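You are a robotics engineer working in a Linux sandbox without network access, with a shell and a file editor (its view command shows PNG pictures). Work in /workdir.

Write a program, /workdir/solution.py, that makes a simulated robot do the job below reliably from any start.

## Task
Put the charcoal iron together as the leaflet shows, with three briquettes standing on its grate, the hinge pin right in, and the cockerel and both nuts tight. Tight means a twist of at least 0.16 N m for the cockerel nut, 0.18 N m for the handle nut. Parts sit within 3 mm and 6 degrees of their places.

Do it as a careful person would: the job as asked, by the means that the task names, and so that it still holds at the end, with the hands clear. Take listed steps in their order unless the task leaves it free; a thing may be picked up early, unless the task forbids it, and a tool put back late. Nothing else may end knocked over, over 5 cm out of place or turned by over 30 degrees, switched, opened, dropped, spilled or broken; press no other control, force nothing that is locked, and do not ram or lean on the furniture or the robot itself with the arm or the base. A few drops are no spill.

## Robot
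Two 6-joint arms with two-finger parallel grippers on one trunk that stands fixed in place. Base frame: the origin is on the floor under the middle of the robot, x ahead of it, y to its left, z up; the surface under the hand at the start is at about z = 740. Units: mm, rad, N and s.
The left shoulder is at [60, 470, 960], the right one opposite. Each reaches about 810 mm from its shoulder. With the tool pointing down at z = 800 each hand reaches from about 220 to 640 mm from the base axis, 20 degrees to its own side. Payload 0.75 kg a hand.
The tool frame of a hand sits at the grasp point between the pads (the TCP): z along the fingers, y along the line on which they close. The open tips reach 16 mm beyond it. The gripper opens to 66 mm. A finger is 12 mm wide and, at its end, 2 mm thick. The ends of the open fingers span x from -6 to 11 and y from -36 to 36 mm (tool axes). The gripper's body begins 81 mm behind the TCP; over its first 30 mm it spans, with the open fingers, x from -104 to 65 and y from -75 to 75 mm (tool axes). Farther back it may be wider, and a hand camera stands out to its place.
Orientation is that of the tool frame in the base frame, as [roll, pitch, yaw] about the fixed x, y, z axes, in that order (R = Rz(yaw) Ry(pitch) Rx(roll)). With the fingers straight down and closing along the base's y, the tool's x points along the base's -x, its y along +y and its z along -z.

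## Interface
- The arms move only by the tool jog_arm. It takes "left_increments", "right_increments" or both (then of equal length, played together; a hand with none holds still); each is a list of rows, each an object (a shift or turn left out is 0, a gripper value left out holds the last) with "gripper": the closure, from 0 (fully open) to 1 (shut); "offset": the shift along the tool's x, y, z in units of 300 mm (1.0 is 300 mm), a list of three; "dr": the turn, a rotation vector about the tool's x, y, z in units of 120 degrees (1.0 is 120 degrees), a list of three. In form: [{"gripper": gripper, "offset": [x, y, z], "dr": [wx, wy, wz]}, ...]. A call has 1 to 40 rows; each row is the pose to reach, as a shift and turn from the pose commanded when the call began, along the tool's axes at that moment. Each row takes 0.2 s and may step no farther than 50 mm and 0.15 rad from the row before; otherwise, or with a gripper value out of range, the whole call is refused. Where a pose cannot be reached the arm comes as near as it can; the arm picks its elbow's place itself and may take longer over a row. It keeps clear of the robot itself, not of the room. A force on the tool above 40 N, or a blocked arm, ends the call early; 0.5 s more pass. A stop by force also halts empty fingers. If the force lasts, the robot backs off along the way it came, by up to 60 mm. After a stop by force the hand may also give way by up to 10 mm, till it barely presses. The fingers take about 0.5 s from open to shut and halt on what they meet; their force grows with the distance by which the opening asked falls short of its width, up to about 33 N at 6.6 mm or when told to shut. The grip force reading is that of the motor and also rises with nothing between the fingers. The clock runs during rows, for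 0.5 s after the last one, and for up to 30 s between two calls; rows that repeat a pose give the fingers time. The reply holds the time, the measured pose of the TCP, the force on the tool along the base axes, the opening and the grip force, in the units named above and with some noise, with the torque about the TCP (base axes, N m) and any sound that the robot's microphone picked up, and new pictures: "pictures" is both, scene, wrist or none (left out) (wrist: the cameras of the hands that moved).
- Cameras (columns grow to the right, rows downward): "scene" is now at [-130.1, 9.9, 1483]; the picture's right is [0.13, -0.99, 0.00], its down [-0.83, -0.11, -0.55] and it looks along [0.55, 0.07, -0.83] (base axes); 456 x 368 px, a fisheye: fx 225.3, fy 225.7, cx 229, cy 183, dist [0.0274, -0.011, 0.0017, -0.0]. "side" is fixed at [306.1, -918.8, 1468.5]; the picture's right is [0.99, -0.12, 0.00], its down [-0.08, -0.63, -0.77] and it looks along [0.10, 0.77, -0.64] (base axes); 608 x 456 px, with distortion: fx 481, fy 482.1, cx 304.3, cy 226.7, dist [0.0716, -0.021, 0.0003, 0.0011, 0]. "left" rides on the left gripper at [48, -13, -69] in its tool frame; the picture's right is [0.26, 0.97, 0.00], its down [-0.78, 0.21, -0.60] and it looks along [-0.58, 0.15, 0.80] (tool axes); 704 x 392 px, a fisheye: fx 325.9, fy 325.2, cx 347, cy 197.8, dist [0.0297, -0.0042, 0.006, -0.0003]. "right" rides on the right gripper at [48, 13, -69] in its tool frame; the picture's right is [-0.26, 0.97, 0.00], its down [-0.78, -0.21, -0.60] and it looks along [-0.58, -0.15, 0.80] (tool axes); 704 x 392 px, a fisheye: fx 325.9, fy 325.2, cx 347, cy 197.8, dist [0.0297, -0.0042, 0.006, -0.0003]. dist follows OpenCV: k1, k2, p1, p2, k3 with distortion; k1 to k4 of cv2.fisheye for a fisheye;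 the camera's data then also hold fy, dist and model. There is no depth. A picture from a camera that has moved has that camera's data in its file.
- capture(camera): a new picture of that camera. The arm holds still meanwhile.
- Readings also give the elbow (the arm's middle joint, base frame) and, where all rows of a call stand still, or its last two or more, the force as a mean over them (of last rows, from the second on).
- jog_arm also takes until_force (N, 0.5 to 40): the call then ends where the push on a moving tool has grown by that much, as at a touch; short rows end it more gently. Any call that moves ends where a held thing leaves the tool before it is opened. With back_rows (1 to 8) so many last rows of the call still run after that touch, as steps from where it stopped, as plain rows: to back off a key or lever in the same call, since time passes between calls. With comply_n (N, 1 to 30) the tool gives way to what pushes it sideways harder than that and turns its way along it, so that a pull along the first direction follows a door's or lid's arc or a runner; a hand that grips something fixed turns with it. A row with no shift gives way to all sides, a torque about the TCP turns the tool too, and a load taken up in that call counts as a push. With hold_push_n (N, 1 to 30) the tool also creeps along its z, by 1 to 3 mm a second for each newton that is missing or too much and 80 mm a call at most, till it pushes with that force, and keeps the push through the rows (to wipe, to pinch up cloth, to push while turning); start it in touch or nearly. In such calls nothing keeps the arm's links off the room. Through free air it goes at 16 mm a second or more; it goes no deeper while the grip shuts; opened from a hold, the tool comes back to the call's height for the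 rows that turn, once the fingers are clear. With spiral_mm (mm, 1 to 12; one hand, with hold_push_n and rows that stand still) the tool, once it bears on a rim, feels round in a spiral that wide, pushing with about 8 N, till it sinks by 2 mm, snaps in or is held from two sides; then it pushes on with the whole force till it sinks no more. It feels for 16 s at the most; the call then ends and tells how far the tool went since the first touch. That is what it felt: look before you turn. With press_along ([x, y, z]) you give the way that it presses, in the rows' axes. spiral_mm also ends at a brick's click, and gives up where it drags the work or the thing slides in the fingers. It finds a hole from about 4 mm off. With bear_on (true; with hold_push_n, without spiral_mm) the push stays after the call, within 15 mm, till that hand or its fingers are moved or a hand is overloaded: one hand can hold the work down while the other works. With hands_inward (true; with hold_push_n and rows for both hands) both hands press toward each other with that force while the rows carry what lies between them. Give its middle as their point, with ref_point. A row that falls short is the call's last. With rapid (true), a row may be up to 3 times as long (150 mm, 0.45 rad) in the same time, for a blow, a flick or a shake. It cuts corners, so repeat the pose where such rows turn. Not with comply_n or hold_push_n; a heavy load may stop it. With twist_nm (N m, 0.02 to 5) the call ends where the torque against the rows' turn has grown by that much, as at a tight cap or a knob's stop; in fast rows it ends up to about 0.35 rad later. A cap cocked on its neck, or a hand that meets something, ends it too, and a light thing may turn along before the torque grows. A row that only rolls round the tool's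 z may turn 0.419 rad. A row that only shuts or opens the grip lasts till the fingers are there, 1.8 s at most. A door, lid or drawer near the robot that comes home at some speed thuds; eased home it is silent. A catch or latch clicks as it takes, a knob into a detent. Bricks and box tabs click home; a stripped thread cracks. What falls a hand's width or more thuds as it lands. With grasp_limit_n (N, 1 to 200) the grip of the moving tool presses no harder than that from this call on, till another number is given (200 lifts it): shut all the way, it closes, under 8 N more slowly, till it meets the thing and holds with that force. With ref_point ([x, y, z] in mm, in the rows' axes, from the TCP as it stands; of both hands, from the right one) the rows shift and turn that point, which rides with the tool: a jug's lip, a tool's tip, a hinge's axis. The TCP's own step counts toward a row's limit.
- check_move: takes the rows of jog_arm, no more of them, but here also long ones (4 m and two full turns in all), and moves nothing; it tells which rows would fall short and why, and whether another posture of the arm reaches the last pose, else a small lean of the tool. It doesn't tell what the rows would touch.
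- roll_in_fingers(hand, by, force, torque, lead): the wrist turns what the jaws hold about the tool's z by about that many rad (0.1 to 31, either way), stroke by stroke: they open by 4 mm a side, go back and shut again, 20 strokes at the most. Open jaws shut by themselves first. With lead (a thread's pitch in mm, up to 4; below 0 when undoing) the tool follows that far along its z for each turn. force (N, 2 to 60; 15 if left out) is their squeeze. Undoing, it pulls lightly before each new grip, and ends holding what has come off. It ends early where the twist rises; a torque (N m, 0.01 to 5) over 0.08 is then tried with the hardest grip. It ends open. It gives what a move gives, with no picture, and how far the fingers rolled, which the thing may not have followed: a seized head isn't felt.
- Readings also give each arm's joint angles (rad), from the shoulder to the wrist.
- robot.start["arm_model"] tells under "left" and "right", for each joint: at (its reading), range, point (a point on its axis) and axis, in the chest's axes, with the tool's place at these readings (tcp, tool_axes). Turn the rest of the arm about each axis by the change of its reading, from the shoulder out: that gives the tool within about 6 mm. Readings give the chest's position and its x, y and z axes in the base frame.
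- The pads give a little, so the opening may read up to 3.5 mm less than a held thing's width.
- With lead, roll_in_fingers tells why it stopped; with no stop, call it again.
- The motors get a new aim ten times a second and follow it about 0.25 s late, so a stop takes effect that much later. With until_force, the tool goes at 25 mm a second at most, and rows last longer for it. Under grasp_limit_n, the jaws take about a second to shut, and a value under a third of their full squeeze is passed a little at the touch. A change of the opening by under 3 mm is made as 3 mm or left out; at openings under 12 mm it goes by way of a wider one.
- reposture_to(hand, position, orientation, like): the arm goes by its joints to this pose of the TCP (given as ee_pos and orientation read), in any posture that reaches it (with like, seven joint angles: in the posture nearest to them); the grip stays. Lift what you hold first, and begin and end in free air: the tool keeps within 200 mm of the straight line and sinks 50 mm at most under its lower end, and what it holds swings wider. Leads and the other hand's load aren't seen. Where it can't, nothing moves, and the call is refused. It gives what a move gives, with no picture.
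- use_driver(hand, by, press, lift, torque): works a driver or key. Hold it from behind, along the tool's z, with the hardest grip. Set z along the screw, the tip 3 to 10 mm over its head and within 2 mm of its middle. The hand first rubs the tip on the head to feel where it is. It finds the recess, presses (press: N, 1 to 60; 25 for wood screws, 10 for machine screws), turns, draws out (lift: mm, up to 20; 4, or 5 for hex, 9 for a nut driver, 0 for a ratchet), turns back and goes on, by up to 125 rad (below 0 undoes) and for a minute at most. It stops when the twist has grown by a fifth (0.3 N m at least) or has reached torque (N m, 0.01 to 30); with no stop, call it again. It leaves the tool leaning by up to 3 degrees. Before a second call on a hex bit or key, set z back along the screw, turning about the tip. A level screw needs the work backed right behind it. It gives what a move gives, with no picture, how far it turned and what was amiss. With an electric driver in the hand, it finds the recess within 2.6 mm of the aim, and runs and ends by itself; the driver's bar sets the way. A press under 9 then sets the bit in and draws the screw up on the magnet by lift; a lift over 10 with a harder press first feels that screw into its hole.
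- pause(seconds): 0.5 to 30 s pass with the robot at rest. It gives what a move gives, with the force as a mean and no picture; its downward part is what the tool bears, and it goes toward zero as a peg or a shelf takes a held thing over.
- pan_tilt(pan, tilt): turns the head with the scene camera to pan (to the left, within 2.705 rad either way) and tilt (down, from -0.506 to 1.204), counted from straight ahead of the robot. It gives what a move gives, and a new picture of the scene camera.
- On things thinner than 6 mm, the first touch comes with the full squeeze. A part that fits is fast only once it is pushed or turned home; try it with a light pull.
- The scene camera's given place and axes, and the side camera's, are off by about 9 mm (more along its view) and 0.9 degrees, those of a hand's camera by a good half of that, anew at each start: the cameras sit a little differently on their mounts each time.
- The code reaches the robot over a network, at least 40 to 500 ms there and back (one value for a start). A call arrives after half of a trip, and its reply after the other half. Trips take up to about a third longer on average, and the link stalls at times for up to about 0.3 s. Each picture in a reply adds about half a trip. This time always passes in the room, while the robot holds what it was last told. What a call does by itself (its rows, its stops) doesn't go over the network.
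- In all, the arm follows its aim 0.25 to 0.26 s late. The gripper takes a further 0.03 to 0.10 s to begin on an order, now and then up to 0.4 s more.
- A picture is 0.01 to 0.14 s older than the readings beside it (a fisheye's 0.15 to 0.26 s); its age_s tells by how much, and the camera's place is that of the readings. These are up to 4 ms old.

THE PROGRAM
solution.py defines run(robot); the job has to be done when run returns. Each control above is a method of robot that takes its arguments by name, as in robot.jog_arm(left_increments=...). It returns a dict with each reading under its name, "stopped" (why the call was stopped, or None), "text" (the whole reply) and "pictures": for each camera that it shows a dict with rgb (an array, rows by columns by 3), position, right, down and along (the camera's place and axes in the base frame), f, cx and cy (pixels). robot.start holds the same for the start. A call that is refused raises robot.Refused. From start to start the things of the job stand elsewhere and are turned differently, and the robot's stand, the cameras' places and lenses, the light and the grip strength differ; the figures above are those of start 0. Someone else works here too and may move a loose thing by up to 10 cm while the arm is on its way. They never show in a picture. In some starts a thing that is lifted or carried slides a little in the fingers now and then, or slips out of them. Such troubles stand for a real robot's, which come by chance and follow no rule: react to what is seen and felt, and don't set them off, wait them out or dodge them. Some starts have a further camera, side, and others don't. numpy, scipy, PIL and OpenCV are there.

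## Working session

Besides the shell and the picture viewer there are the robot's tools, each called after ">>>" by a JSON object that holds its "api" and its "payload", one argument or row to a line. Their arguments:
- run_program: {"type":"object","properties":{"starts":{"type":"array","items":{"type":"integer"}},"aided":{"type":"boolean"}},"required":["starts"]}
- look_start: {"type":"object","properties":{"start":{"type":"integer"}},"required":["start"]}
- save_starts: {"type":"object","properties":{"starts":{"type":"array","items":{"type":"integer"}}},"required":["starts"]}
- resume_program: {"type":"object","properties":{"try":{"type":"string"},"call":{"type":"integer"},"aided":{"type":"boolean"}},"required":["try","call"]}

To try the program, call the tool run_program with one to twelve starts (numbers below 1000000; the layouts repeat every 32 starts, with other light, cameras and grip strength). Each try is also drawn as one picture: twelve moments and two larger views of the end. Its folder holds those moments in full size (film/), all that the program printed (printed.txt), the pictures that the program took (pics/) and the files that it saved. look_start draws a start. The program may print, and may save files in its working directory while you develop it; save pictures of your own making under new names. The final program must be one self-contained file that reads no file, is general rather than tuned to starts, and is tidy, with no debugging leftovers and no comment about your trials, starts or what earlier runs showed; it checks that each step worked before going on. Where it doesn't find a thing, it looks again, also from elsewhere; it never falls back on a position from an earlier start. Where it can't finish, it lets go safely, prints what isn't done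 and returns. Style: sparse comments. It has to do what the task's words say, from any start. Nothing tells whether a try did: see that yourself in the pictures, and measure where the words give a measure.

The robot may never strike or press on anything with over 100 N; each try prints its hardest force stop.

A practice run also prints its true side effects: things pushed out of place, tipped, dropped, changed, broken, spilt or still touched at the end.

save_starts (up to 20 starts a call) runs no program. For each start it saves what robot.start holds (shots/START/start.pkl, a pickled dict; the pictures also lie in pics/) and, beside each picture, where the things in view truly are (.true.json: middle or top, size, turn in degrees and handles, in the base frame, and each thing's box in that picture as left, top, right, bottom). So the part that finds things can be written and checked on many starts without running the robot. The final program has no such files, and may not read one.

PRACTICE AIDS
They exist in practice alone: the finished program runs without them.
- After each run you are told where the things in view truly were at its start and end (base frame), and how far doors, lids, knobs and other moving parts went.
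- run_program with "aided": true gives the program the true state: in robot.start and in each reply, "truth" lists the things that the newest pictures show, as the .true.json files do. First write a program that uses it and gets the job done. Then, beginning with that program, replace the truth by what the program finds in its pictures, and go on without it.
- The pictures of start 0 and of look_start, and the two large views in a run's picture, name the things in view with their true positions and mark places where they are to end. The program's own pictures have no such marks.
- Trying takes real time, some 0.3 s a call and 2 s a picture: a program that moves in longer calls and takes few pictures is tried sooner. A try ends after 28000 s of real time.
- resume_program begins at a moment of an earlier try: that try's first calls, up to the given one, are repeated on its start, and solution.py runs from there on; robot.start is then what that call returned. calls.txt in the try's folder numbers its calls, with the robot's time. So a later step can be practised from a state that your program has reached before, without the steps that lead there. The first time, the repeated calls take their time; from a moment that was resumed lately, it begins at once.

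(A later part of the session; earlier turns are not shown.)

View /workdir/v/a.png

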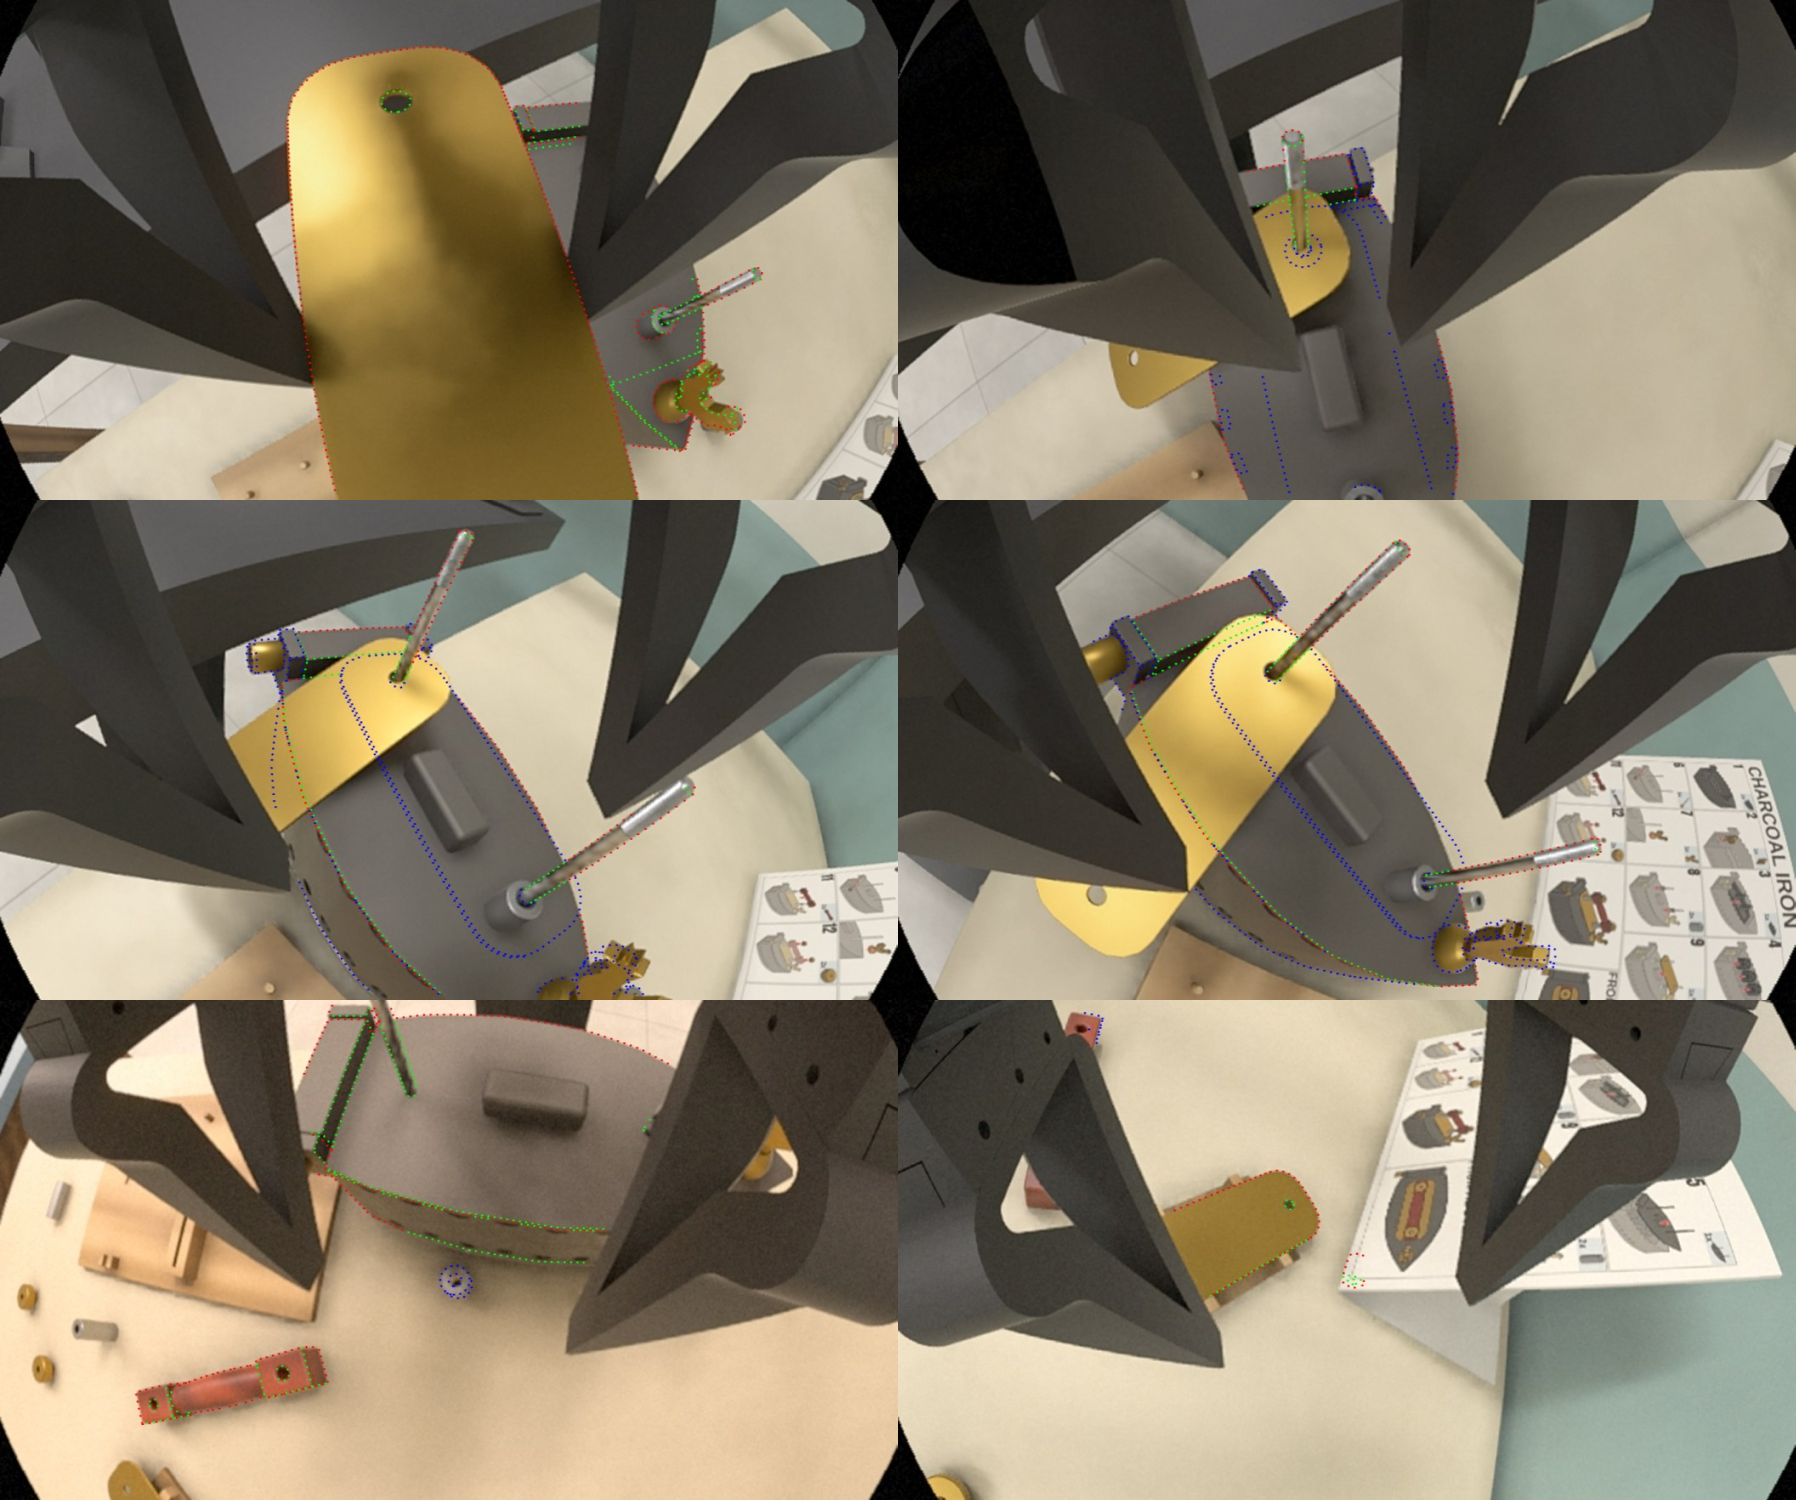

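```bash
cd /workdir; ls; wc -l src/*.py; cat mk.sh; cat ed.py
```

```text
all6.sh
boxfit.py
calls.py
cam.py
d0.txt
d1.txt
dev.py
devtail.py
dry.py
dry0.txt
dry1.txt
dry_all.txt
dry_s0.txt
dry_s1.txt
dw
e1.py
e2.py
e3.py
ed.py
ex0.py
f0.txt
f1.txt
kin.pkl
kin.py
lib.py
mem.txt
mk.sh
models.py
msgs.py
ob.pkl
par.json
pics
plans.pkl
plot.py
reach.py
rec.py
runs
scen.py
scr.py
sheet.py
shots
show.py
slips.py
solution.py
speed.py
src
src_v1
src_v10
src_v11
src_v12
src_v12b
src_v13
src_v2
src_v3
src_v4
src_v5
src_v6
src_v7
src_v8
src_v9
start0
sv.py
sv1.txt
sv2.txt
sv3.txt
t1.py
t10.py
t11.py
t12.py
t13.py
t14.py
t15.py
t16.py
t17.py
t18.py
t19.py
t2.py
t20.py
t21.py
t22.py
t23.py
t24.py
t25.py
t26.py
t27.py
t28.py
t29.py
t3.py
t30.py
t31.py
t32.py
t33.py
t34.py
t35.py
t36.py
t37.py
t38.py
t39.py
t4.py
t5.py
t6.py
t7.py
t8.py
t9.py
t_any.py
truth0.pkl
v
why.py
worlds
x1.py
x2.py
x3.py
x4.py
x5.py
   105 src/a_geom.py
   137 src/b_shape.py
   173 src/c_parts.py
   221 src/d_view.py
   241 src/e_arm.py
   339 src/f_world.py
   140 src/g_kinds.py
   296 src/h_shop.py
   297 src/i_plan.py
   194 src/j_hands.py
   548 src/k_job.py
  2691 total
#!/bin/bash
cd /workdir; cat src/*.py devtail.py > solution.py; echo "STOP_AT,STOP_HELD=${1:-99},${2:-0}" >> solution.py; python3 -c "
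exec(open('solution.py').read())" && echo built
def sub(f,a,b,n=1):
    f=f if '.' in f else [x for x in __import__('glob').glob('/workdir/src/*.py') if x.split('/')[-1][0]==f][0]
    s=open(f).read();assert s.count(a)>=1,(f,a);open(f,'w').write(s.replace(a,b) if n==0 else s.replace(a,b,n))
def cut(f,a,b,new):
    f=f if '.' in f else [x for x in __import__('glob').glob('/workdir/src/*.py') if x.split('/')[-1][0]==f][0]
    s=open(f).read();i=s.index(a);j=s.index(b,i+1) if b else len(s);open(f,'w').write(s[:i]+new+s[j:])
```

```bash
cd /workdir; cat src/h_shop.py
```

```text
# Moving the hands among the things, and looking at them

MARGIN = 3  # kept free round the gripper's body, where that can be done


def separation(a, A, pitch, b, B):
    """The gap between shape a at each of the poses A and shape b at B."""
    T = inv(B) @ A
    gap = b.distance(carry(T, a.centre[None])) - a.radius
    near = gap < 25
    if near.any():
        gap[near] = np.minimum(b.distance(carry(T[near], a.skin(pitch))), a.distance(carry(inv(T[near]), b.corners)))
    return gap


class Shop(World):
    def __init__(self, robot):
        super().__init__(robot)
        self.parked, self.last_view, self.lost, self.margin = set(), None, [], MARGIN

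    def gaps(self, arm, tools, opening, load=None, skip=(), leeway=0):
        """The room that a hand, its load and its forearm have at each pose, by obstacle; None is the table and the walls."""
        parts = [(finger_shape(round(opening)), tools, 5, 0), (palm_shape(arm.side), tools, 14, self.margin)]
        if load:
            parts.append((load.shape, tools @ load.local, 7, 0))
        obstacles = {t: (t.shape, t.pose) for t in self.things if t is not load and t not in skip}
        obstacles.update({shape: (shape, T) for shape, T in [(PLATFORM, np.eye(4)), *self.screens]})
        gaps = {key: np.min([separation(a, A, pitch, *obstacle) - margin for a, A, pitch, margin in parts], 0)
                for key, obstacle in obstacles.items()}
        limb = forearm(arm.side, tools)
        for thing in self.things:
            if thing in gaps and thing.centre[2] + thing.shape.radius > limb[..., 2].min() - 60:
                gaps[thing] = np.minimum(gaps[thing], thing.shape.distance(carry(inv(thing.pose), limb), 60) - 35)
        corners = np.concatenate([carry(A, a.corners) for a, A, *_ in parts], 1)
        gaps[None] = (np.minimum(corners - self.bounds[0], self.bounds[1] - corners) + leeway * Y).min((1, 2))
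        return gaps

    def room(self, *hand, **options):
        return np.min(list(self.gaps(*hand, **options).values()), 0)

    def route(self, arm, end, opening):
        """The joints along a free way up, across and down."""
        def room(path):
            return self.room(arm, forward(arm.side, path), opening, arm.held, leeway=20).min()

        start, step = arm.goal, 32 if arm.held else 42
        ends = forward(arm.side, [start, end])
        first, last = np.minimum([room([start]), room([end])], 4) - 1
        best = -12, None
        for detour in ([], [PARKED]):
            for level in (0, 820, 860, 900, 950, 1000, 1060):
                lifts = np.maximum(level - ends[:, 2, 3], 0)
                raised = drawn_in(arm.side, shift(z=lifts) @ ends, arm.weight)
                raised = arm.solve(np.where(lifts[:, None, None] > 0, raised, ends))[0]
                a, b = (np.clip(q, arm.low + arm.offsets, HIGH + arm.offsets) if abs(q - p).max() < 1.5 else p
                        for q, p in zip(raised, (start, end)))
                corners = [a, *detour, b]
                up, down = arm.between(start, a, step, True), arm.between(b, end, step, True)
                across = np.concatenate([[a], *(arm.between(*leg, step) for leg in zip(corners, corners[1:]))])
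                spare = min(room(up) - first, room(down) - last, room(across) - 15)
                best = max(best, (spare, [*up, *across[1:], *down]), key=lambda option: option[0])
                if spare >= 0:
                    return best[1]
            if best[0] > -5:
                break
        if best[1] is None:
            raise Trouble("no free way for the hand")
        return best[1]

    def go(self, arm, T, opening=None, **options):
        arm.regain_step()
        arm.unlearn()
        arm.play(self.route(arm, arm.solve(T)[0], arm.gap if arm.held else max(arm.opening, opening or 0)), opening, **options)
        self.require_free(arm)

    def other(self, arm):
        return self.arms[arm.side < 0]

    def require_free(self, arm):
        if arm.halted:
            raise Trouble(f"the {arm.name} arm was halted: {arm.reply['stopped'] or 'out of reach'}")

    def park(self, arm):
        if arm not in self.parked:
            self.go(arm, forward(arm.side, PARKED))
            self.parked.add(arm)

    def come_in(self):
        """Brings in the hands that start far out. An upper arm that leans back first turns away from the wall's shelf."""
        for arm in self.arms[::-1]:
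            arm.regain_step()
            leaning = arm.read[1] < min(arm.low[1] - 0.1, 0)
            corners = [arm.goal, *([np.r_[1.05, q[1:]] for q in (arm.goal, PARKED)] if leaning else [PARKED])]
            if leaning or arm.side > 0 or arm.pose[1, 3] > 440:
                arm.play(np.concatenate([arm.between(*leg, 38) for leg in zip(corners, corners[1:])]))
        self.parked.add(self.arms[1])

    def travel(self, arm, T, opening=None):
        """Takes a hand to a pose for a look, with the other one out of the way."""
        self.park(self.other(arm))
        self.parked.discard(arm)
        self.go(arm, T, opening, rest=3, pictures="wrist")

    def snap(self, arm):
        if arm.name not in arm.reply["pictures"]:
            arm.play([arm.goal], rest=2, pictures="wrist")
        moved = abs(arm.read - arm.read_at_picture).sum()
        self.P[arm.slot, arm.slot] += np.eye(6) * (0.08 * DEG) ** 2 * (moved + 0.03)
        self.last_view = self.open_view(arm)
        arm.read_at_picture, arm.reply = arm.read, dict(arm.reply, pictures={})
        return self.last_view

    def look(self, arm, *wanted, only=False):
        """Updates all that shows in a new picture, and tells whether the wanted things are seen in it."""
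        view = self.snap(arm)
        eye = self.camera(view)[:3, 3]
        for thing in sorted(self.things, key=lambda t: norm(t.centre - eye) / t.shape.radius):
            if not only and thing.kind is not LEAFLET and thing not in wanted and thing is not arm.held:
                fit = self.match(view, thing)
                plain = fit.share > 0.7 and fit.count > 70 and thing.parent is None
                thing.misses = 0 if fit.good else thing.misses + plain
        seen = [self.spot(view, thing) for thing in wanted if thing is not arm.held]
        if arm.held:
            seen.append(self.spot(view, arm.held) or arm.held not in wanted)
        for thing in [t for t in self.things if t.misses > 1 and t.kind not in FIXED]:
            self.lose(thing)
        TRACE(self, 'look', view, wanted, seen)
        return all(seen)

    def spot(self, view, thing):
        """Fits a thing that matters now, also if it has shifted somewhat."""
        held = isinstance(thing.parent, Arm)
        self.unsettle(thing, 0.2, 0.4 if held else 0.2)
        before = self.remember()
        near = self.match(view, thing)
        if near.good and near.score > 0.6 and near.doubt < 8:
            return True
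        after, seen = self.remember(), near.good and near.score > 0.38
        needed = max(0 if held else 0.42, near.score * (near.doubt < 20) + 0.08)
        middle, axis = (thing.grip.pads, Y) if held else (frame(thing.root.centre), Z)
        leaps = (-24, 24, -48, 48) if held else (0, -18, 18) if thing.kind in (BODY, COVER) else ()
        for i, leap in enumerate((0, *leaps)):
            self.restore(before)
            thing.root.local = middle @ turn(axis, leap) @ inv(middle) @ thing.root.local
            self.unsettle(thing, 5 if held else 18 if i else 7, 11)
            far = self.match(view, thing)
            TRACE(self, 'leap', thing, leap, far)
            if far.good and far.score > max(needed, (0.45 if held else 0.58) * (i > 0)):
                after, seen, needed = self.remember(), True, far.score
            if seen and not i:
                break
        self.restore(after)
        return seen

    def lose(self, thing):
        TRACE(self, 'lost', thing)
        if isinstance(thing.parent, Arm):
            thing.parent.held = None
        if thing.parent:
            self.fallen.add(thing.kind)
        self.lost.append((thing.kind, thing.pose))
        self.things.remove(thing)
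        thing.parent, thing.local = None, shift(z=-1e4)

    def visible(self, view, T, thing):
        """How many pixels of a thing's outline a picture like this one would show from the tool pose T."""
        arm = view.arm
        back = inv(T @ arm.mount)
        others = [(t.shape, T @ t.local if t is arm.held else t.pose) for t in self.things if t is not thing] + self.screens
        others = [(s, back @ U) for s, U in others if overlap(s, back @ U, thing.shape, back @ thing.pose)]
        return 8 * view.edges_of(thing.shape, back @ thing.pose, others, 8).rim.sum()

    def outlooks(self, arm, point, distance, earlier=(), slant=0):
        """Free tool poses, best first, from which the camera sees a point at a slant, unlike the earlier pictures."""
        yaw, lean, toward, farther = mesh(np.arange(-180, 180, 20), [10, 24, 38], np.arange(0, 360, 45), [1, 1.3, 1.7])
        R = attitude(yaw, lean, toward)
        camera = R @ arm.mount
        sight = camera[:, :3, :3] @ unit(np.array([0, -0.08, 1]))
        T = frame(point - (distance * farther)[:, None] * sight - camera[:, :3, 3], R[:, :3, :3])
        q, slack = arm.solve(T)
        cost = 4 * (1 - np.cos((angle(sight, -Z) - slant) * DEG)) + 1.5 * farther
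        cost += 0.25 * norm(q - arm.joints, axis=1) + 0.01 / np.maximum(slack, 0.01)
        for view in earlier:
            cost += 0.6 * np.exp(-norm(q - view.read, axis=1) ** 2 / 0.5) * (view.arm is arm)
            cost += np.exp(-norm((T @ arm.mount - self.camera(view))[:, :3, 3], axis=1) / 60)
        order = [i for i in np.argsort(cost) if slack[i] > 0.1]
        for i in range(0, len(order), 40):
            batch = T[order[i:i + 40]]
            yield from batch[self.room(arm, batch, OPEN, arm.held) > 20]

    def glance(self, point, distance, views, arm=None, slant=0):
        """Adds a picture of a place to the views. While a tall thing is missing, the hands keep above its height."""
        arm = arm or self.arms[int(point[1] < 0)]
        self.screens = [(CANOPY, np.eye(4))] if self.things and {BODY, COVER} & set(self.missing()) else []
        T = next(self.outlooks(arm, np.r_[point[:2], TABLE], distance, views, slant), None)
        if T is not None:
            self.travel(arm, T, None if arm.held else OPEN)
            views.append(self.snap(arm))
        self.screens = []

    def examine(self, thing):
        """Takes a close look at a thing and what is around it."""
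        arm = self.arms[int(thing.centre[1] < 0)]
        self.travel(arm, next(self.outlooks(arm, thing.centre, 180), arm.pose), OPEN)
        if not self.look(arm, thing):
            self.lose(thing)

    def missing(self):
        return [kind for family in FAMILIES for kind in family if len(self.all(kind)) < kind.count]

    def survey(self, distance, aside=0):
        """Pictures of the whole table."""
        views = []
        for arm in self.arms:
            for x, y in ((340, 470), (600, 480), (620, 260), (360, 250), (340, 30), (540, -10), (470, 140)):
                self.glance(np.array([x + aside, -arm.side * (y + aside)]), distance, views, arm)
        return views

    def identify(self, views, patience=1):
        for family in FAMILIES:
            self.discover(family, views, patience)
            for board in self.all(BOARD) if PIN in family and not self.all(PIN) else ():
                self.find_among(PIN, [[board.pose @ CRADLE]], carry(board.pose @ CRADLE, PIN.shape.centre), views)
            for shield in self.all(SHIELD):
                if shield.parent is None and shield.centre[2] > TABLE + 13 and not self.all(STAND):
                    self.add(STAND, shift(*shield.centre[:2], TABLE) @ turn(Z, heading(shield.pose[:, 0])), (2, 2, 0.3), (0.2, 0.2, 2))
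        TRACE(self, 'identify', views)

    def first_survey(self):
        self.come_in()
        views = self.survey(340)
        for family in FAMILIES[:2]:
            self.discover(family, views)
        self.map_room(views)
        self.find_leaflet(views)
        self.identify(views)
        self.identify(views, 2)
        if self.missing():
            self.identify(views + self.survey(250, 40), 2)

    def landings(self, kind, pose):
        """Poses in which a thing may have stayed on top of others, or leaning on them, after a fall from about a pose."""
        middle, found = frame(carry(pose, kind.shape.centre)), []
        for tilt, yaw in product([np.eye(4), *turn(X, [-15, 15]), *turn(Y, [-15, 15])], turn(Z, [-12, 0, 12])):
            T = shift(z=np.arange(30, TABLE - middle[2, 3], -2)) @ middle @ tilt @ yaw @ inv(middle) @ pose
            T = T[carry(T, kind.shape.corners)[..., 2].min(1) > TABLE - 2]
            touches = np.any([separation(kind.shape, T, 7, t.shape, t.pose) < 0 for t in self.things], 0)
            found += list(T[touches][:7:6])
        return found

    def find_among(self, kind, poses, point, views):
        """Adds a thing if the pictures bear out one of these groups of poses."""
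        rating, guess = self.best_of(self.guesses([(kind, group) for group in poses], point, views), views)
        TRACE(self, 'among', kind.name, rating * 100, guess and guess[1][2, :3])
        return self.try_guess(*guess, views) if rating > LIKELY else None

    def scrutinize(self, thing):
        """Decides from near by how a thing has come to lie."""
        kind, point, views = thing.kind, thing.centre, []
        for _ in range(2):
            self.glance(point, 125 + kind.shape.radius, views, slant=35)
        self.things.remove(thing)
        if not self.find_among(kind, [*self.lying(kind, point), self.landings(kind, thing.pose)], point, views):
            self.things.append(thing)

    def recover_lost(self):
        """Looks for the things that were not where they had been, first around there."""
        known = list(self.things)
        for kind, pose in self.lost:
            point, views = carry(pose, kind.shape.centre), [self.last_view]
            for distance, dx, dy in ((280, 0, 0), (330, 0, 0), (250, 70, 70), (250, -70, -70), (250, 70, -70), (250, -70, 70)):
                if self.missing():
                    self.glance(point[:2] + [dx, dy], distance, views)
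                    for thing in self.things:
                        if thing.kind is not LEAFLET:
                            self.match(views[-1], thing)
                    self.identify(views[-3:])
                if len(views) > 3 and kind in self.fallen and kind in self.missing():
                    self.find_among(kind, [self.landings(kind, pose)], point, views[1:])
        self.lost = []
        for thing in [t for t in self.things if t.kind in self.fallen and t not in known]:
            self.scrutinize(thing)

    def need(self, kind):
        """A loose thing of this kind."""
        for attempt in range(3):
            self.recover_lost()
            loose = [t for t in self.all(kind) if not isinstance(t.parent, Thing)]
            if loose:
                return min(loose, key=lambda t: (t.parent is None, norm(t.centre - [350, 0, TABLE])))
            if attempt < 2:
                self.fallen.add(kind)
                self.identify(self.survey(300 - 70 * attempt, 60 * attempt - 30), 3)
        raise Missing(f"the {kind.name} was not found")
```

```bash
cd /workdir; cat src/k_job.py
```

```text
# The assembly

class Fitting:
    """A part on its way to its seat, turned by one of the turns that leave it the same."""

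    def __init__(self, step, thing, same, body, lid):
        self.step, self.thing, self.same, self.arm = step, thing, same, thing.parent
        self.landmark = lid or body
        self.base = body if step.kind in (PIN, COCKEREL) else self.landmark
        self.origin = shift(z=-RIM * (self.base is lid))
        self.tight = self.slipped = False
        self.pushes, self.turned = 0, 0.0

    @property
    def hold(self):
        return inv(self.thing.local) if self.thing.parent is self.arm else self.thing.grip.T

    def place(self, out):
        return self.origin @ self.step.pose(out) @ self.same

    def aim(self, out):
        return self.base.pose @ self.place(out) @ self.hold

    def wind(self, roll):
        """Turns a nut about its stud so that the wrist holds it with this roll."""
        self.same = turn(Z, self.arm.side * self.arm.solve(self.aim(0))[0][5] / DEG - roll) @ self.same

    @property
    def tip(self):
        return inv(self.same @ self.hold) @ self.step.tip

    @property
    def way_out(self):
        return self.base.pose[:3, :3] @ self.step.way_out

    @property
    def out(self):
        """How far the part is from its seat."""
        return ((self.thing.pose - self.base.pose @ self.place(0)) @ inv(self.same) @ self.step.tip)[:3, 3] @ self.way_out

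    @property
    def near(self):
        """Whether the part is where it may stay in its seat if it slips."""
        offset = self.thing.centre - carry(self.base.pose @ self.place(0), self.thing.shape.centre)
        return norm(np.cross(offset, self.way_out)) < 20 and offset @ self.way_out < self.step.entry + 35 * self.way_out[2]

    @property
    def astray(self):
        """How far the held part is to the side of where it was sent."""
        return norm(np.cross(self.arm.miss(self.tip), self.way_out))


class Fitter(Hands):
    def require_hold(self, fit):
        if fit.step.kind not in STROKES and not well_held(fit.thing):
            raise Trouble(f"the {fit.step.kind.name} has turned in the fingers")

    def sight(self, fit, only=True):
        """Looks at the iron and at what the hand holds, and tells how well the iron shows, from 0 to 1."""
        seen = self.inspect(fit.arm, fit.landmark, only=only)
        self.require_hold(fit)
        if only and fit.base is not fit.landmark:
            self.match(self.last_view, fit.base)
        return seen and self.last_view.seen[fit.landmark].score * self.last_view.seen[fit.landmark].share

    def peek(self, fit):
        """Looks at the iron from two sides, past the fingers and what they hold."""
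        arm, seen = fit.arm, False
        moves = np.transpose(mesh(np.arange(-140, 141, 70), np.arange(-140, 141, 70), [25, 70]))
        posts = frame(moves) @ fit.aim(fit.step.entry + 25)
        free = (arm.solve(posts, arm.weight)[1] > 0.05) & (self.room(arm, posts, arm.gap, arm.held) > 15)
        worth = np.array([ok and self.visible(self.last_view, T, fit.landmark) for T, ok in zip(posts, free)])
        worth = worth / (1 + norm(moves, axis=1) / 300)
        for _ in range(2):
            best = worth.argmax()
            if worth[best] > 60:
                self.travel(arm, posts[best])
                seen |= self.sight(fit, False) > 0
            worth *= norm((moves - moves[best])[:, :2], axis=1) > 130
        return seen

    def watch(self, fit):
        """Has the other hand look from the side at the held part and the iron."""
        worker, arm = fit.arm, self.other(fit.arm)
        point = fit.thing.pose[:3] @ inv(fit.same) @ fit.step.tip[:, 3]
        own = point - (worker.pose @ worker.mount)[:3, 3]
        self.screens = [(hand_shape(round(worker.gap), worker.side, carry(inv(worker.pose), worker.elbow)), worker.pose)]
        arm.grip(OPEN)
        view = self.snap(arm)

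        def apart(T):
            return worker.side * carry(T - worker.pose, -HAND * Z)[1] > 170 and self.room(arm, T[None], OPEN)[0] > 35

        def worth(T):
            across = norm(np.cross(unit(own), unit(point - (T @ arm.mount)[:3, 3])))
            return across ** 2 * np.sqrt(self.visible(view, T, fit.thing) * self.visible(view, T, fit.landmark))

        posts = [T for far in (190, 260) for T in islice(filter(apart, self.outlooks(arm, point, far, slant=60)), 50)]
        post = max(posts, key=worth, default=None)
        if post is not None and worth(post) > 20:
            self.parked.discard(arm)
            self.go(arm, post, rest=3, pictures="wrist")
            worker.take(arm.reply)
            view = self.snap(arm)
            TRACE(self, 'watch', fit)
            if self.spot(view, fit.landmark):
                self.unsettle(fit.thing, 0.7, 1)
                self.spot(view, fit.thing)
            TRACE(self, 'look', view, [fit.landmark, fit.thing], True)
            TRACE(self, 'watch', fit)
            self.park(arm)
            worker.take(arm.reply)
        self.screens = []

    def approach(self, fit):
        """Brings a held part to where it is about to mate."""
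        arm, entry = fit.arm, fit.step.entry
        self.travel(arm, fit.aim(entry + 25))
        shown = self.sight(fit, False)
        hidden = shown < (0.25 if fit.landmark.kind is COVER or fit.step.kind is COVER else 0.11)
        if hidden:
            if not self.peek(fit) and not shown:
                self.lose(fit.base.root)
                raise Trouble("the iron is not where it was")
            self.go(arm, fit.aim(entry + 25), rest=3)
        for out in (13, 6.5):
            arm.tune()
            self.glide(arm, fit.aim(entry + out), 8, rest=3, pictures="wrist" if out < 10 or not hidden else "none")
            if not hidden:
                self.sight(fit)
            elif out < 10:
                self.inspect(arm, only=True)
        arm.tune()
        if fit.thing.fumbles or fit.step.kind is PIN:
            self.watch(fit)
            self.require_hold(fit)
            self.back_off(fit, entry + 16)
        self.line_up(fit, entry + 3)

    def back_off(self, fit, out):
        """Takes a run-up, so that the joints' friction acts as it will on the way in."""
        for distance in (out, out - 6):
            self.glide(fit.arm, fit.aim(distance), 4)
            fit.arm.tune()

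    def line_up(self, fit, out):
        """Comes to rest short of the seat, and does so anew till the soft joints stand where they should."""
        for attempt in range(4):
            if attempt:
                self.back_off(fit, out + 11)
            self.glide(fit.arm, fit.aim(out), 4)
            fit.arm.tune()
            TRACE(self, 'approach', fit.arm, fit.arm.miss(fit.tip))
            if fit.astray < 1.1 and abs(fit.out - out) < 2:
                return

    def feel(self, fit, out, radius):
        """Circles under a light push, so that the part finds its way in."""
        a = np.linspace(0, 6 * np.pi, 22)[1:]
        r = radius * np.interp(a, np.pi * np.array([0, 4, 5.4, 6]), [0.25, 1, 1, 0])
        u = unit(np.cross(fit.way_out, fit.base.pose[:3, 0]))
        circles = np.outer(r * np.cos(a), u) + np.outer(r * np.sin(a), np.cross(u, fit.way_out))
        moves = frame(circles)
        if fit.step.kind is COVER and out < 11:  # its tongue is between the lugs, so only its nose can go sideways
            swings = shift(0.6 * r * np.sin(a)) @ turn(Z, r * np.cos(a) / FRONT_STUD / DEG)
            moves = fit.base.pose @ swings @ inv(fit.base.pose)
        fit.arm.play(fit.arm.solve(moves @ fit.aim(out))[0], rest=2)
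        self.require_free(fit.arm)

    def slide(self, fit, start, end):
        """Pushes a held part along its way, at first by a short step, and tells how far from its seat it has got."""
        step, arm = fit.step, fit.arm
        second = max(start - min(step.stride, 4), end)
        slender = step.kind is PIN  # it turns in the fingers if it is pushed long against the lug
        for out in [start, *np.linspace(second, end, int(np.ceil((second - end) / step.stride)) + 1)]:
            self.glide(arm, fit.aim(out), 4 if out >= second else 0.3 * step.stride + 1)
            TRACE(self, 'slide', arm, out, arm.miss(fit.tip), fit.out - out)
            for radius in (2, 3.5)[:2 - slender]:
                if fit.out > out + 3:
                    self.feel(fit, max(out, fit.out - 5), radius)
                    self.glide(arm, fit.aim(max(out, fit.out - 5)), 4)
                    TRACE(self, 'felt', arm, out, arm.miss(fit.tip), fit.out - out)
            if fit.astray > 5 and not slender:
                self.withdraw(fit, "went astray")
            if fit.out > out + 6 or (fit.out > out + 3.5 and (out == second or slender and out == start)):
                break
        return fit.out

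    def withdraw(self, fit, why):
        fit.thing.fumbles += 1
        self.loosen(fit.thing, 1, 2)
        self.glide(fit.arm, fit.aim(fit.step.entry + 15), 8)
        raise Trouble(f"the {fit.step.kind.name} {why}")

    def push_home(self, fit, start):
        arm, step = fit.arm, fit.step
        out, near = self.slide(fit, start, step.drop or 4), step.drop + (7 if step.kind is BRIQUETTE else 3.5)
        for again in (False, True):
            if out < 9 and not step.drop and (out > near or not again):
                if again:
                    self.feel(fit, out - 5, 3.5)
                out = self.bear(arm, fit.aim(0), fit.tip, fit.way_out, (1, 3.5, 6, 8.5)[:3 if step.kind is PIN else 4])
        if out > near:
            self.withdraw(fit, f"stuck {out:.0f} mm from its seat")
        fit.slipped = arm.emptied
        self.let_go(arm, fit.thing.grip.release, fit.way_out)
        self.attach(fit)
        self.rise(arm, 22 + step.entry * step.way_out[2])

    def attach(self, fit):
        """From here on the part counts as lying in its seat, in the grip that it was last held in."""
        kind, T = fit.step.kind, fit.same @ fit.hold @ inv(fit.thing.grip.T)
        fit.same = turn(Z, heading(T[:, 0])) if kind in STROKES else min(kind.same, key=lambda S: norm((S - T)[:3, :3]))
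        fit.arm.held = None
        play = ((0.4, 0.5, 0.1), (0.05, 0.05, 0.3)) if kind is COVER else ((1, 1, 0.3), (0.2, 0.2, 0.7))
        self.put(fit.thing, fit.base, fit.place(0), *play)

    def screw(self, fit, degrees, **options):
        """Turns a held nut clockwise about its own axis, wherever in the fingers that lies."""
        arm = fit.arm
        arm.regain_step()
        start = forward(arm.side, arm.goal)
        axis = frame((start @ fit.tip)[:3, 3])
        turns = turn(Z, -np.linspace(0, degrees, int(abs(degrees) / 6) + 2)[1:])
        arm.play(arm.solve(axis @ turns @ inv(axis) @ start)[0], rest=2, **options)
        fit.wind(arm.wrist)

    def set_on_stud(self, fit):
        entry = fit.step.entry
        for radius in (0, 2, 3.5):
            if radius:
                self.feel(fit, fit.out - 5, radius)
            self.bear(fit.arm, fit.aim(entry - 4), fit.tip, Z, np.arange(0, entry, 2.5))
            if fit.out < entry - 2 + radius / 3:
                return
        self.withdraw(fit, "did not go on its stud")

    def start_thread(self, fit):
        """Gives a nut a first turn, and tries with a light pull whether the thread has caught."""
        arm = fit.arm
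        for push in (4.5, 7):
            self.glide(arm, fit.aim(fit.out - push), 4)
            self.screw(fit, WIND - arm.wrist, twist_nm=TWIST)
            cocked, out, there = arm.halted, fit.out, arm.pose
            self.glide(arm, shift(z=4.5) @ there, 3)
            TRACE(self, 'pulled', arm, cocked, out, fit.out - out)
            if not cocked and (fit.out < out + 2.2 or arm.force[2] < -11):
                return self.glide(arm, shift(z=-1) @ there, 3)
            self.screw(fit, -WIND - arm.wrist)
        self.withdraw(fit, "did not catch on its thread")

    def tighten(self, fit):
        """Turns a held nut stroke by stroke, at first briskly, till its twist has stopped the wrist twice running."""
        arm, thing = fit.arm, fit.thing
        (sweep, height, lift, opening), resisted, drift = STROKES[thing.kind], False, np.zeros(3)
        self.attach(fit)
        for _ in range(int(360 / sweep * fit.step.entry)):
            arm.grip(opening)
            if arm.wrist > WIND - 50:
                self.rise(arm, lift, rest=0, pictures="none")
                arm.roll(-min(sweep, arm.wrist + WIND), rest=0, twist_nm=1.5 * TWIST)
                if arm.halted:
                    break
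            fit.wind(arm.wrist)
            self.glide(arm, frame(drift) @ fit.aim(height), 10, rest=1)
            if arm.miss()[2] < -9:
                break
            self.close(arm, thing.kind, thing.grip)
            stroke = min(WIND - arm.wrist, sweep)
            fit.turned += stroke
            arm.roll(stroke, 21 if fit.turned < 3.6 * 360 and not resisted else 8, twist_nm=TWIST)
            TRACE(self, 'stroke', arm, arm.wrist, arm.miss(), str(arm.reply[arm.name + '_ft_torque']), arm.halted, drift)
            fit.wind(arm.wrist)
            thing.local, drift = fit.place(0), drift - 0.35 * arm.miss() * [1, 1, 0]
            before, resisted = resisted, "torque grew" in (arm.reply["stopped"] or "")
            fit.tight = before and resisted
            if fit.tight or (arm.halted and not resisted):
                break
        arm.grip(opening)
        self.rise(arm, 20 + lift)
        self.unsettle(fit.base, 1.5, 1)

    def gauge(self, fit, limit):
        """How far from its seat a part is seen to be, from several sides if that seems too far; None if it is unseen."""
        arm, thing, views, out = fit.arm, fit.thing, [], None

        def suppose(guess):
            out, fit.same = guess
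            self.put(thing, fit.base, frame(out * fit.step.way_out) @ fit.place(0), 1 + 2 * abs(fit.way_out),
                     (1.5, 1.5, 6 if thing.kind in STROKES else 1.5))
            seen = self.match(views[-1], thing, use=False)
            return seen.good * seen.score * seen.count / (seen.count + 30) - 0.04 * (out > 0)

        while len(views) < 3 and (out is None or out > limit):
            if views:
                posts = list(islice(self.outlooks(arm, thing.centre, 170, views, 40), 25))
                self.travel(arm, max(posts, key=lambda T: self.visible(views[-1], T, thing), default=arm.pose), OPEN)
            views.append(self.snap(arm))
            self.spot(views[-1], fit.landmark)
            turns = turn(Z, np.arange(0, 360 if thing.kind is COCKEREL and len(views) > 1 else 1, 15)) @ fit.same
            suppose(max(product(np.arange(0, fit.step.entry + 5, 6), turns), key=suppose))
            seen = self.match(views[-1], thing)
            TRACE(self, 'look', views[-1], [thing], seen)
            TRACE(self, 'seated', thing, untwist(fit.origin @ inv(fit.place(0) @ inv(fit.step.seat @ fit.same)) @ thing.local @ inv(fit.place(0))) * [0, 0, 0, 1, 1, 1] + np.r_[((thing.local - fit.place(0)) @ inv(fit.same) @ fit.step.tip)[:3, 3], 0, 0, 0], seen)
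            if seen.good and seen.score > 0.38:
                out = fit.out
        return out

    def retake_nut(self, fit):
        """Takes hold of a nut that stands on its stud, where the fingers have room and the wrist can turn."""
        def cost(hold):
            tools = LIFTS @ thing.pose @ hold[1] @ hold[0].T
            cramped = max(2 - self.room(arm, tools, hold[0].release, skip=[thing]).min(), 0)
            return abs(arm.side * arm.solve(tools[0])[0][5] + 1.2) + cramped + self.failures[arm, hold[0]]

        arm, thing, out = fit.arm, fit.thing, fit.out
        fit.same = turn(Z, heading((inv(fit.place(0)) @ thing.local)[:, 0])) @ fit.same
        self.put(thing, fit.base, fit.place(out), (0.3, 0.3, 1), (0.1, 0.1, 5))
        self.grasp(thing, arm, *min(product([g for g in thing.kind.grips if g.final], thing.kind.same), key=cost))
        fit.wind(arm.wrist)

    def confirm(self, fit):
        """Tells whether a part that was let go is home. If not, it is taken again and pushed or turned on."""
        step, thing = fit.step, fit.thing
        limit = 1.5 if step.kind is PIN else step.drop + 2.5
        out = self.gauge(fit, limit)
        if out is None:
            self.lose(thing)
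            self.recover_lost()
            if fit.slipped or step.kind not in self.missing():
                raise Trouble(f"the {step.kind.name} has fallen off")
            fit.thing = self.add(step.kind, np.eye(4), 0, 0)
            fit.thing.grip, thing = thing.grip, fit.thing
            self.attach(fit)
        home = out is None or out < limit + 2.5 * fit.pushes
        if home and (fit.tight or step.kind not in STROKES):
            self.attach(fit)
            self.match(self.last_view, thing)
            return True
        fit.pushes += 1
        if step.kind in STROKES:
            self.retake_nut(fit)
            if not fit.turned:
                self.start_thread(fit)
            self.tighten(fit)
        else:
            self.grasp(thing, fit.arm, thing.grip, np.eye(4))
            self.push_home(fit, max(fit.out - 5, step.drop or 4))
        return False


class Job(Fitter):
    def __init__(self, robot):
        super().__init__(robot)
        self.surveyed, self.placed, self.bench, self.hauls, self.defied = False, False, None, 0, Counter()
        self.fitted, self.latest, self.pending, self.examined, self.awkward = [], None, None, [], []
        self.setbacks = Trouble, ValueError, robot.Refused

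    def body(self):
        body = self.need(BODY)
        for thing in self.fitted:
            if thing.parent not in self.things:
                thing.parent = body
        return body

    def goal(self, kind, body_pose):
        return body_pose @ next(step for step in STEPS[len(self.fitted):] if step.kind is kind).seat

    def clear_away(self, thing, body_pose):
        """Sets a thing down where it is out of the way."""
        for _ in range(6):
            chain = self.plan(thing, self.goal(thing.kind, body_pose))
            TRACE(self, 'plan', thing, chain)
            if thing.parent:
                self.set_down(thing, chain[1].pose if chain else self.anywhere(thing))
                if not chain or len(chain) == 2 or thing not in self.things:
                    return
            elif chain:
                self.take(thing, chain[0])
            else:
                raise Trouble(f"the {thing.kind.name} cannot be moved aside")

    def place_body(self):
        """Takes one step toward having the body where both arms can work on it; true once it is there."""
        for arm in self.arms:
            if arm.held:
                self.clear_away(arm.held, self.body().pose)
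        body = self.body()
        if self.bench is None:
            self.bench = self.bench_costs(STEPS[max(len(self.fitted), COVER_STEP + 1):])
            if not self.lidded():
                later = np.minimum(self.bench, 2 + minimum_filter(self.bench, (7, 19, 1), mode="nearest"))
                self.bench = later + self.bench_costs(STEPS[len(self.fitted):COVER_STEP + 1])
        steps = STEPS[len(self.fitted):None if self.lidded() else COVER_STEP + 1]
        risk = np.isinf(self.work_costs(steps, shift(*mesh([-3, 3], [-3, 3])) @ body.pose)).mean()
        self.bench += risk ** 2 * spoilt([body.pose], 18, 12)
        moves = self.plan_drags(body.pose, self.bench + spoilt(self.awkward), 0.8 + max(self.hauls - 4, 0))
        TRACE(self, 'drags', body, moves)
        end = moves[-1].path[-1] if moves else body.pose
        self.reserved = [carry(T, BODY.shape.corners * [1.1, 1.3, 1]) for move in moves for T in move.path]
        crowds = [[t for i, t in enumerate(self.loose_things()) if move.crowd >> i & 1] for move in moves]
        blocked = self.hemmed_in(end) if self.lidded() else []
        hemmed = [t for t in blocked if self.within_reach(t)]
        for thing in blocked:
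            if thing.kind is HANDLE and thing not in hemmed and self.defied[thing] < 2:
                self.defied[thing] += 1
                (self.examine if self.defied[thing] < 2 else self.rake)(thing)
                return False
        self.reserved.append(carry(end, WIDE_BERTH if hemmed else ELBOW_ROOM))
        movable = next((t for crowd in [*crowds, hemmed] for t in crowd if self.plan(t, self.goal(t.kind, end))), None)
        self.defied.update(() if movable else {t for crowd in crowds for t in crowd})
        stuck = [t for crowd in crowds for t in crowd if t in crowds[0] or self.defied[t] > 2]
        if movable:
            self.clear_away(movable, end)
        elif stuck:
            self.stuck += stuck
        elif hemmed and not moves and len(self.awkward) < 3:
            self.awkward.append(body.pose)
        else:
            self.stuck = [t for t in self.stuck if moves and self.defied[t] > 2]
            if not moves:
                self.hauls, self.defied = 0, Counter()
                return True
            self.hauls += 1
            self.drag(body, moves[0])
        return False

    def make_way(self, step, thing):
        """Does something about a part that no way leads from to its seat."""
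        body = self.body()
        goal = body.pose @ step.seat
        others = [t for t in self.loose_things() if t is not thing]
        for link in self.plan(thing, goal, body.pose @ step.way @ inv(goal), others) or ():
            for other in others:
                if link.gaps[other] < 1.5:
                    self.reserved.append(carry(other.pose, other.shape.corners))
                    return self.clear_away(other, body.pose)
        if thing in self.examined and thing.kind in (SHIELD, HANDLE) and not self.within_reach(thing):
            return self.rake(thing)
        if thing in self.examined and step.number <= SHIELD_STEP:
            self.awkward.append(body.pose)
            self.placed, self.bench = False, None
        self.examined.append(thing)
        self.margin = -1
        self.examine(thing)
        raise Trouble(f"no way was found to bring the {step.kind.name} to its seat")

    def advance(self, step):
        """Takes one step toward having a part in its seat."""
        thing, body = self.need(step.kind), self.body()
        goal = body.pose @ step.seat
        way = body.pose @ step.way @ inv(goal)
        chain = self.plan(thing, goal, way)
        TRACE(self, 'plan', thing, chain)
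        if chain is None and thing.parent:
            self.clear_away(thing, body.pose)
        elif chain is None:
            self.make_way(step, thing)
        elif thing.parent is None:
            self.take(thing, chain[0])
        elif len(chain) > 2:
            self.set_down(thing, chain[1].pose)
        else:
            self.fit(Fitting(step, thing, chain[1].same, body, self.lidded()))

    def fit(self, fit):
        self.latest = fit
        if fit.step.kind in STROKES:
            fit.wind(-WIND)
            self.approach(fit)
            self.set_on_stud(fit)
            self.start_thread(fit)
            self.pending = fit
            self.tighten(fit)
        else:
            self.approach(fit)
            self.pending = fit
            self.push_home(fit, fit.step.entry - 5)

    def act(self):
        """Does the next thing that there is to do."""
        if not self.surveyed:
            self.first_survey()
            self.surveyed = True
        elif self.pending:
            if self.confirm(self.pending):
                self.fitted.append(self.pending.thing)
                self.pending, self.margin = None, MARGIN
                if self.fitted[-1].kind is COVER:
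                    self.placed, self.bench = False, None
        elif not self.placed:
            self.placed = self.place_body()
        else:
            self.advance(STEPS[len(self.fitted)])

    def recover(self):
        self.screens = []
        for body in self.all(BODY):
            self.unsettle(body, 2, 1.5)
        for arm in self.arms:
            if arm.emptied:
                fit = self.latest
                if fit and fit.thing is arm.held and fit.near:
                    self.pending, fit.slipped = fit, True
                    self.attach(fit)
                else:
                    self.lose(arm.held)
                arm.grip(20)
        if self.pending and self.pending.thing.parent is not self.pending.base:
            self.pending = None

    def work(self):
        """Tells whether all steps were done; each gets a limited number of actions and second tries."""
        actions, troubles = Counter(), Counter()
        while (done := len(self.fitted)) < len(STEPS) and actions[done] < 60 and troubles[done] < 12:
            TRACE(self, 'step')
            actions[done] += 1
            try:
                self.act()
            except self.setbacks as trouble:
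                print("Trying again:", trouble)
                troubles[done] += 5 if isinstance(trouble, Missing) else 1
                self.recover()
        return done == len(STEPS)

    def retire(self):
        """Puts down whatever is still held, and takes the hands away."""
        for arm in self.arms:
            for attempt in range(4):
                with suppress(*self.setbacks):
                    self.recover()
                    if arm.held and attempt < 2:
                        self.clear_away(arm.held, self.body().pose)
                    elif arm.held:
                        self.set_down(arm.held, self.anywhere(arm.held))
                    self.park(arm)


def run(robot):
    job = Job(robot)
    finished = job.work()
    job.retire()
    if finished:
        print("The iron is put together.")
    else:
        print("Not done:", ", ".join(step.kind.name for step in STEPS[len(job.fitted):]))
```

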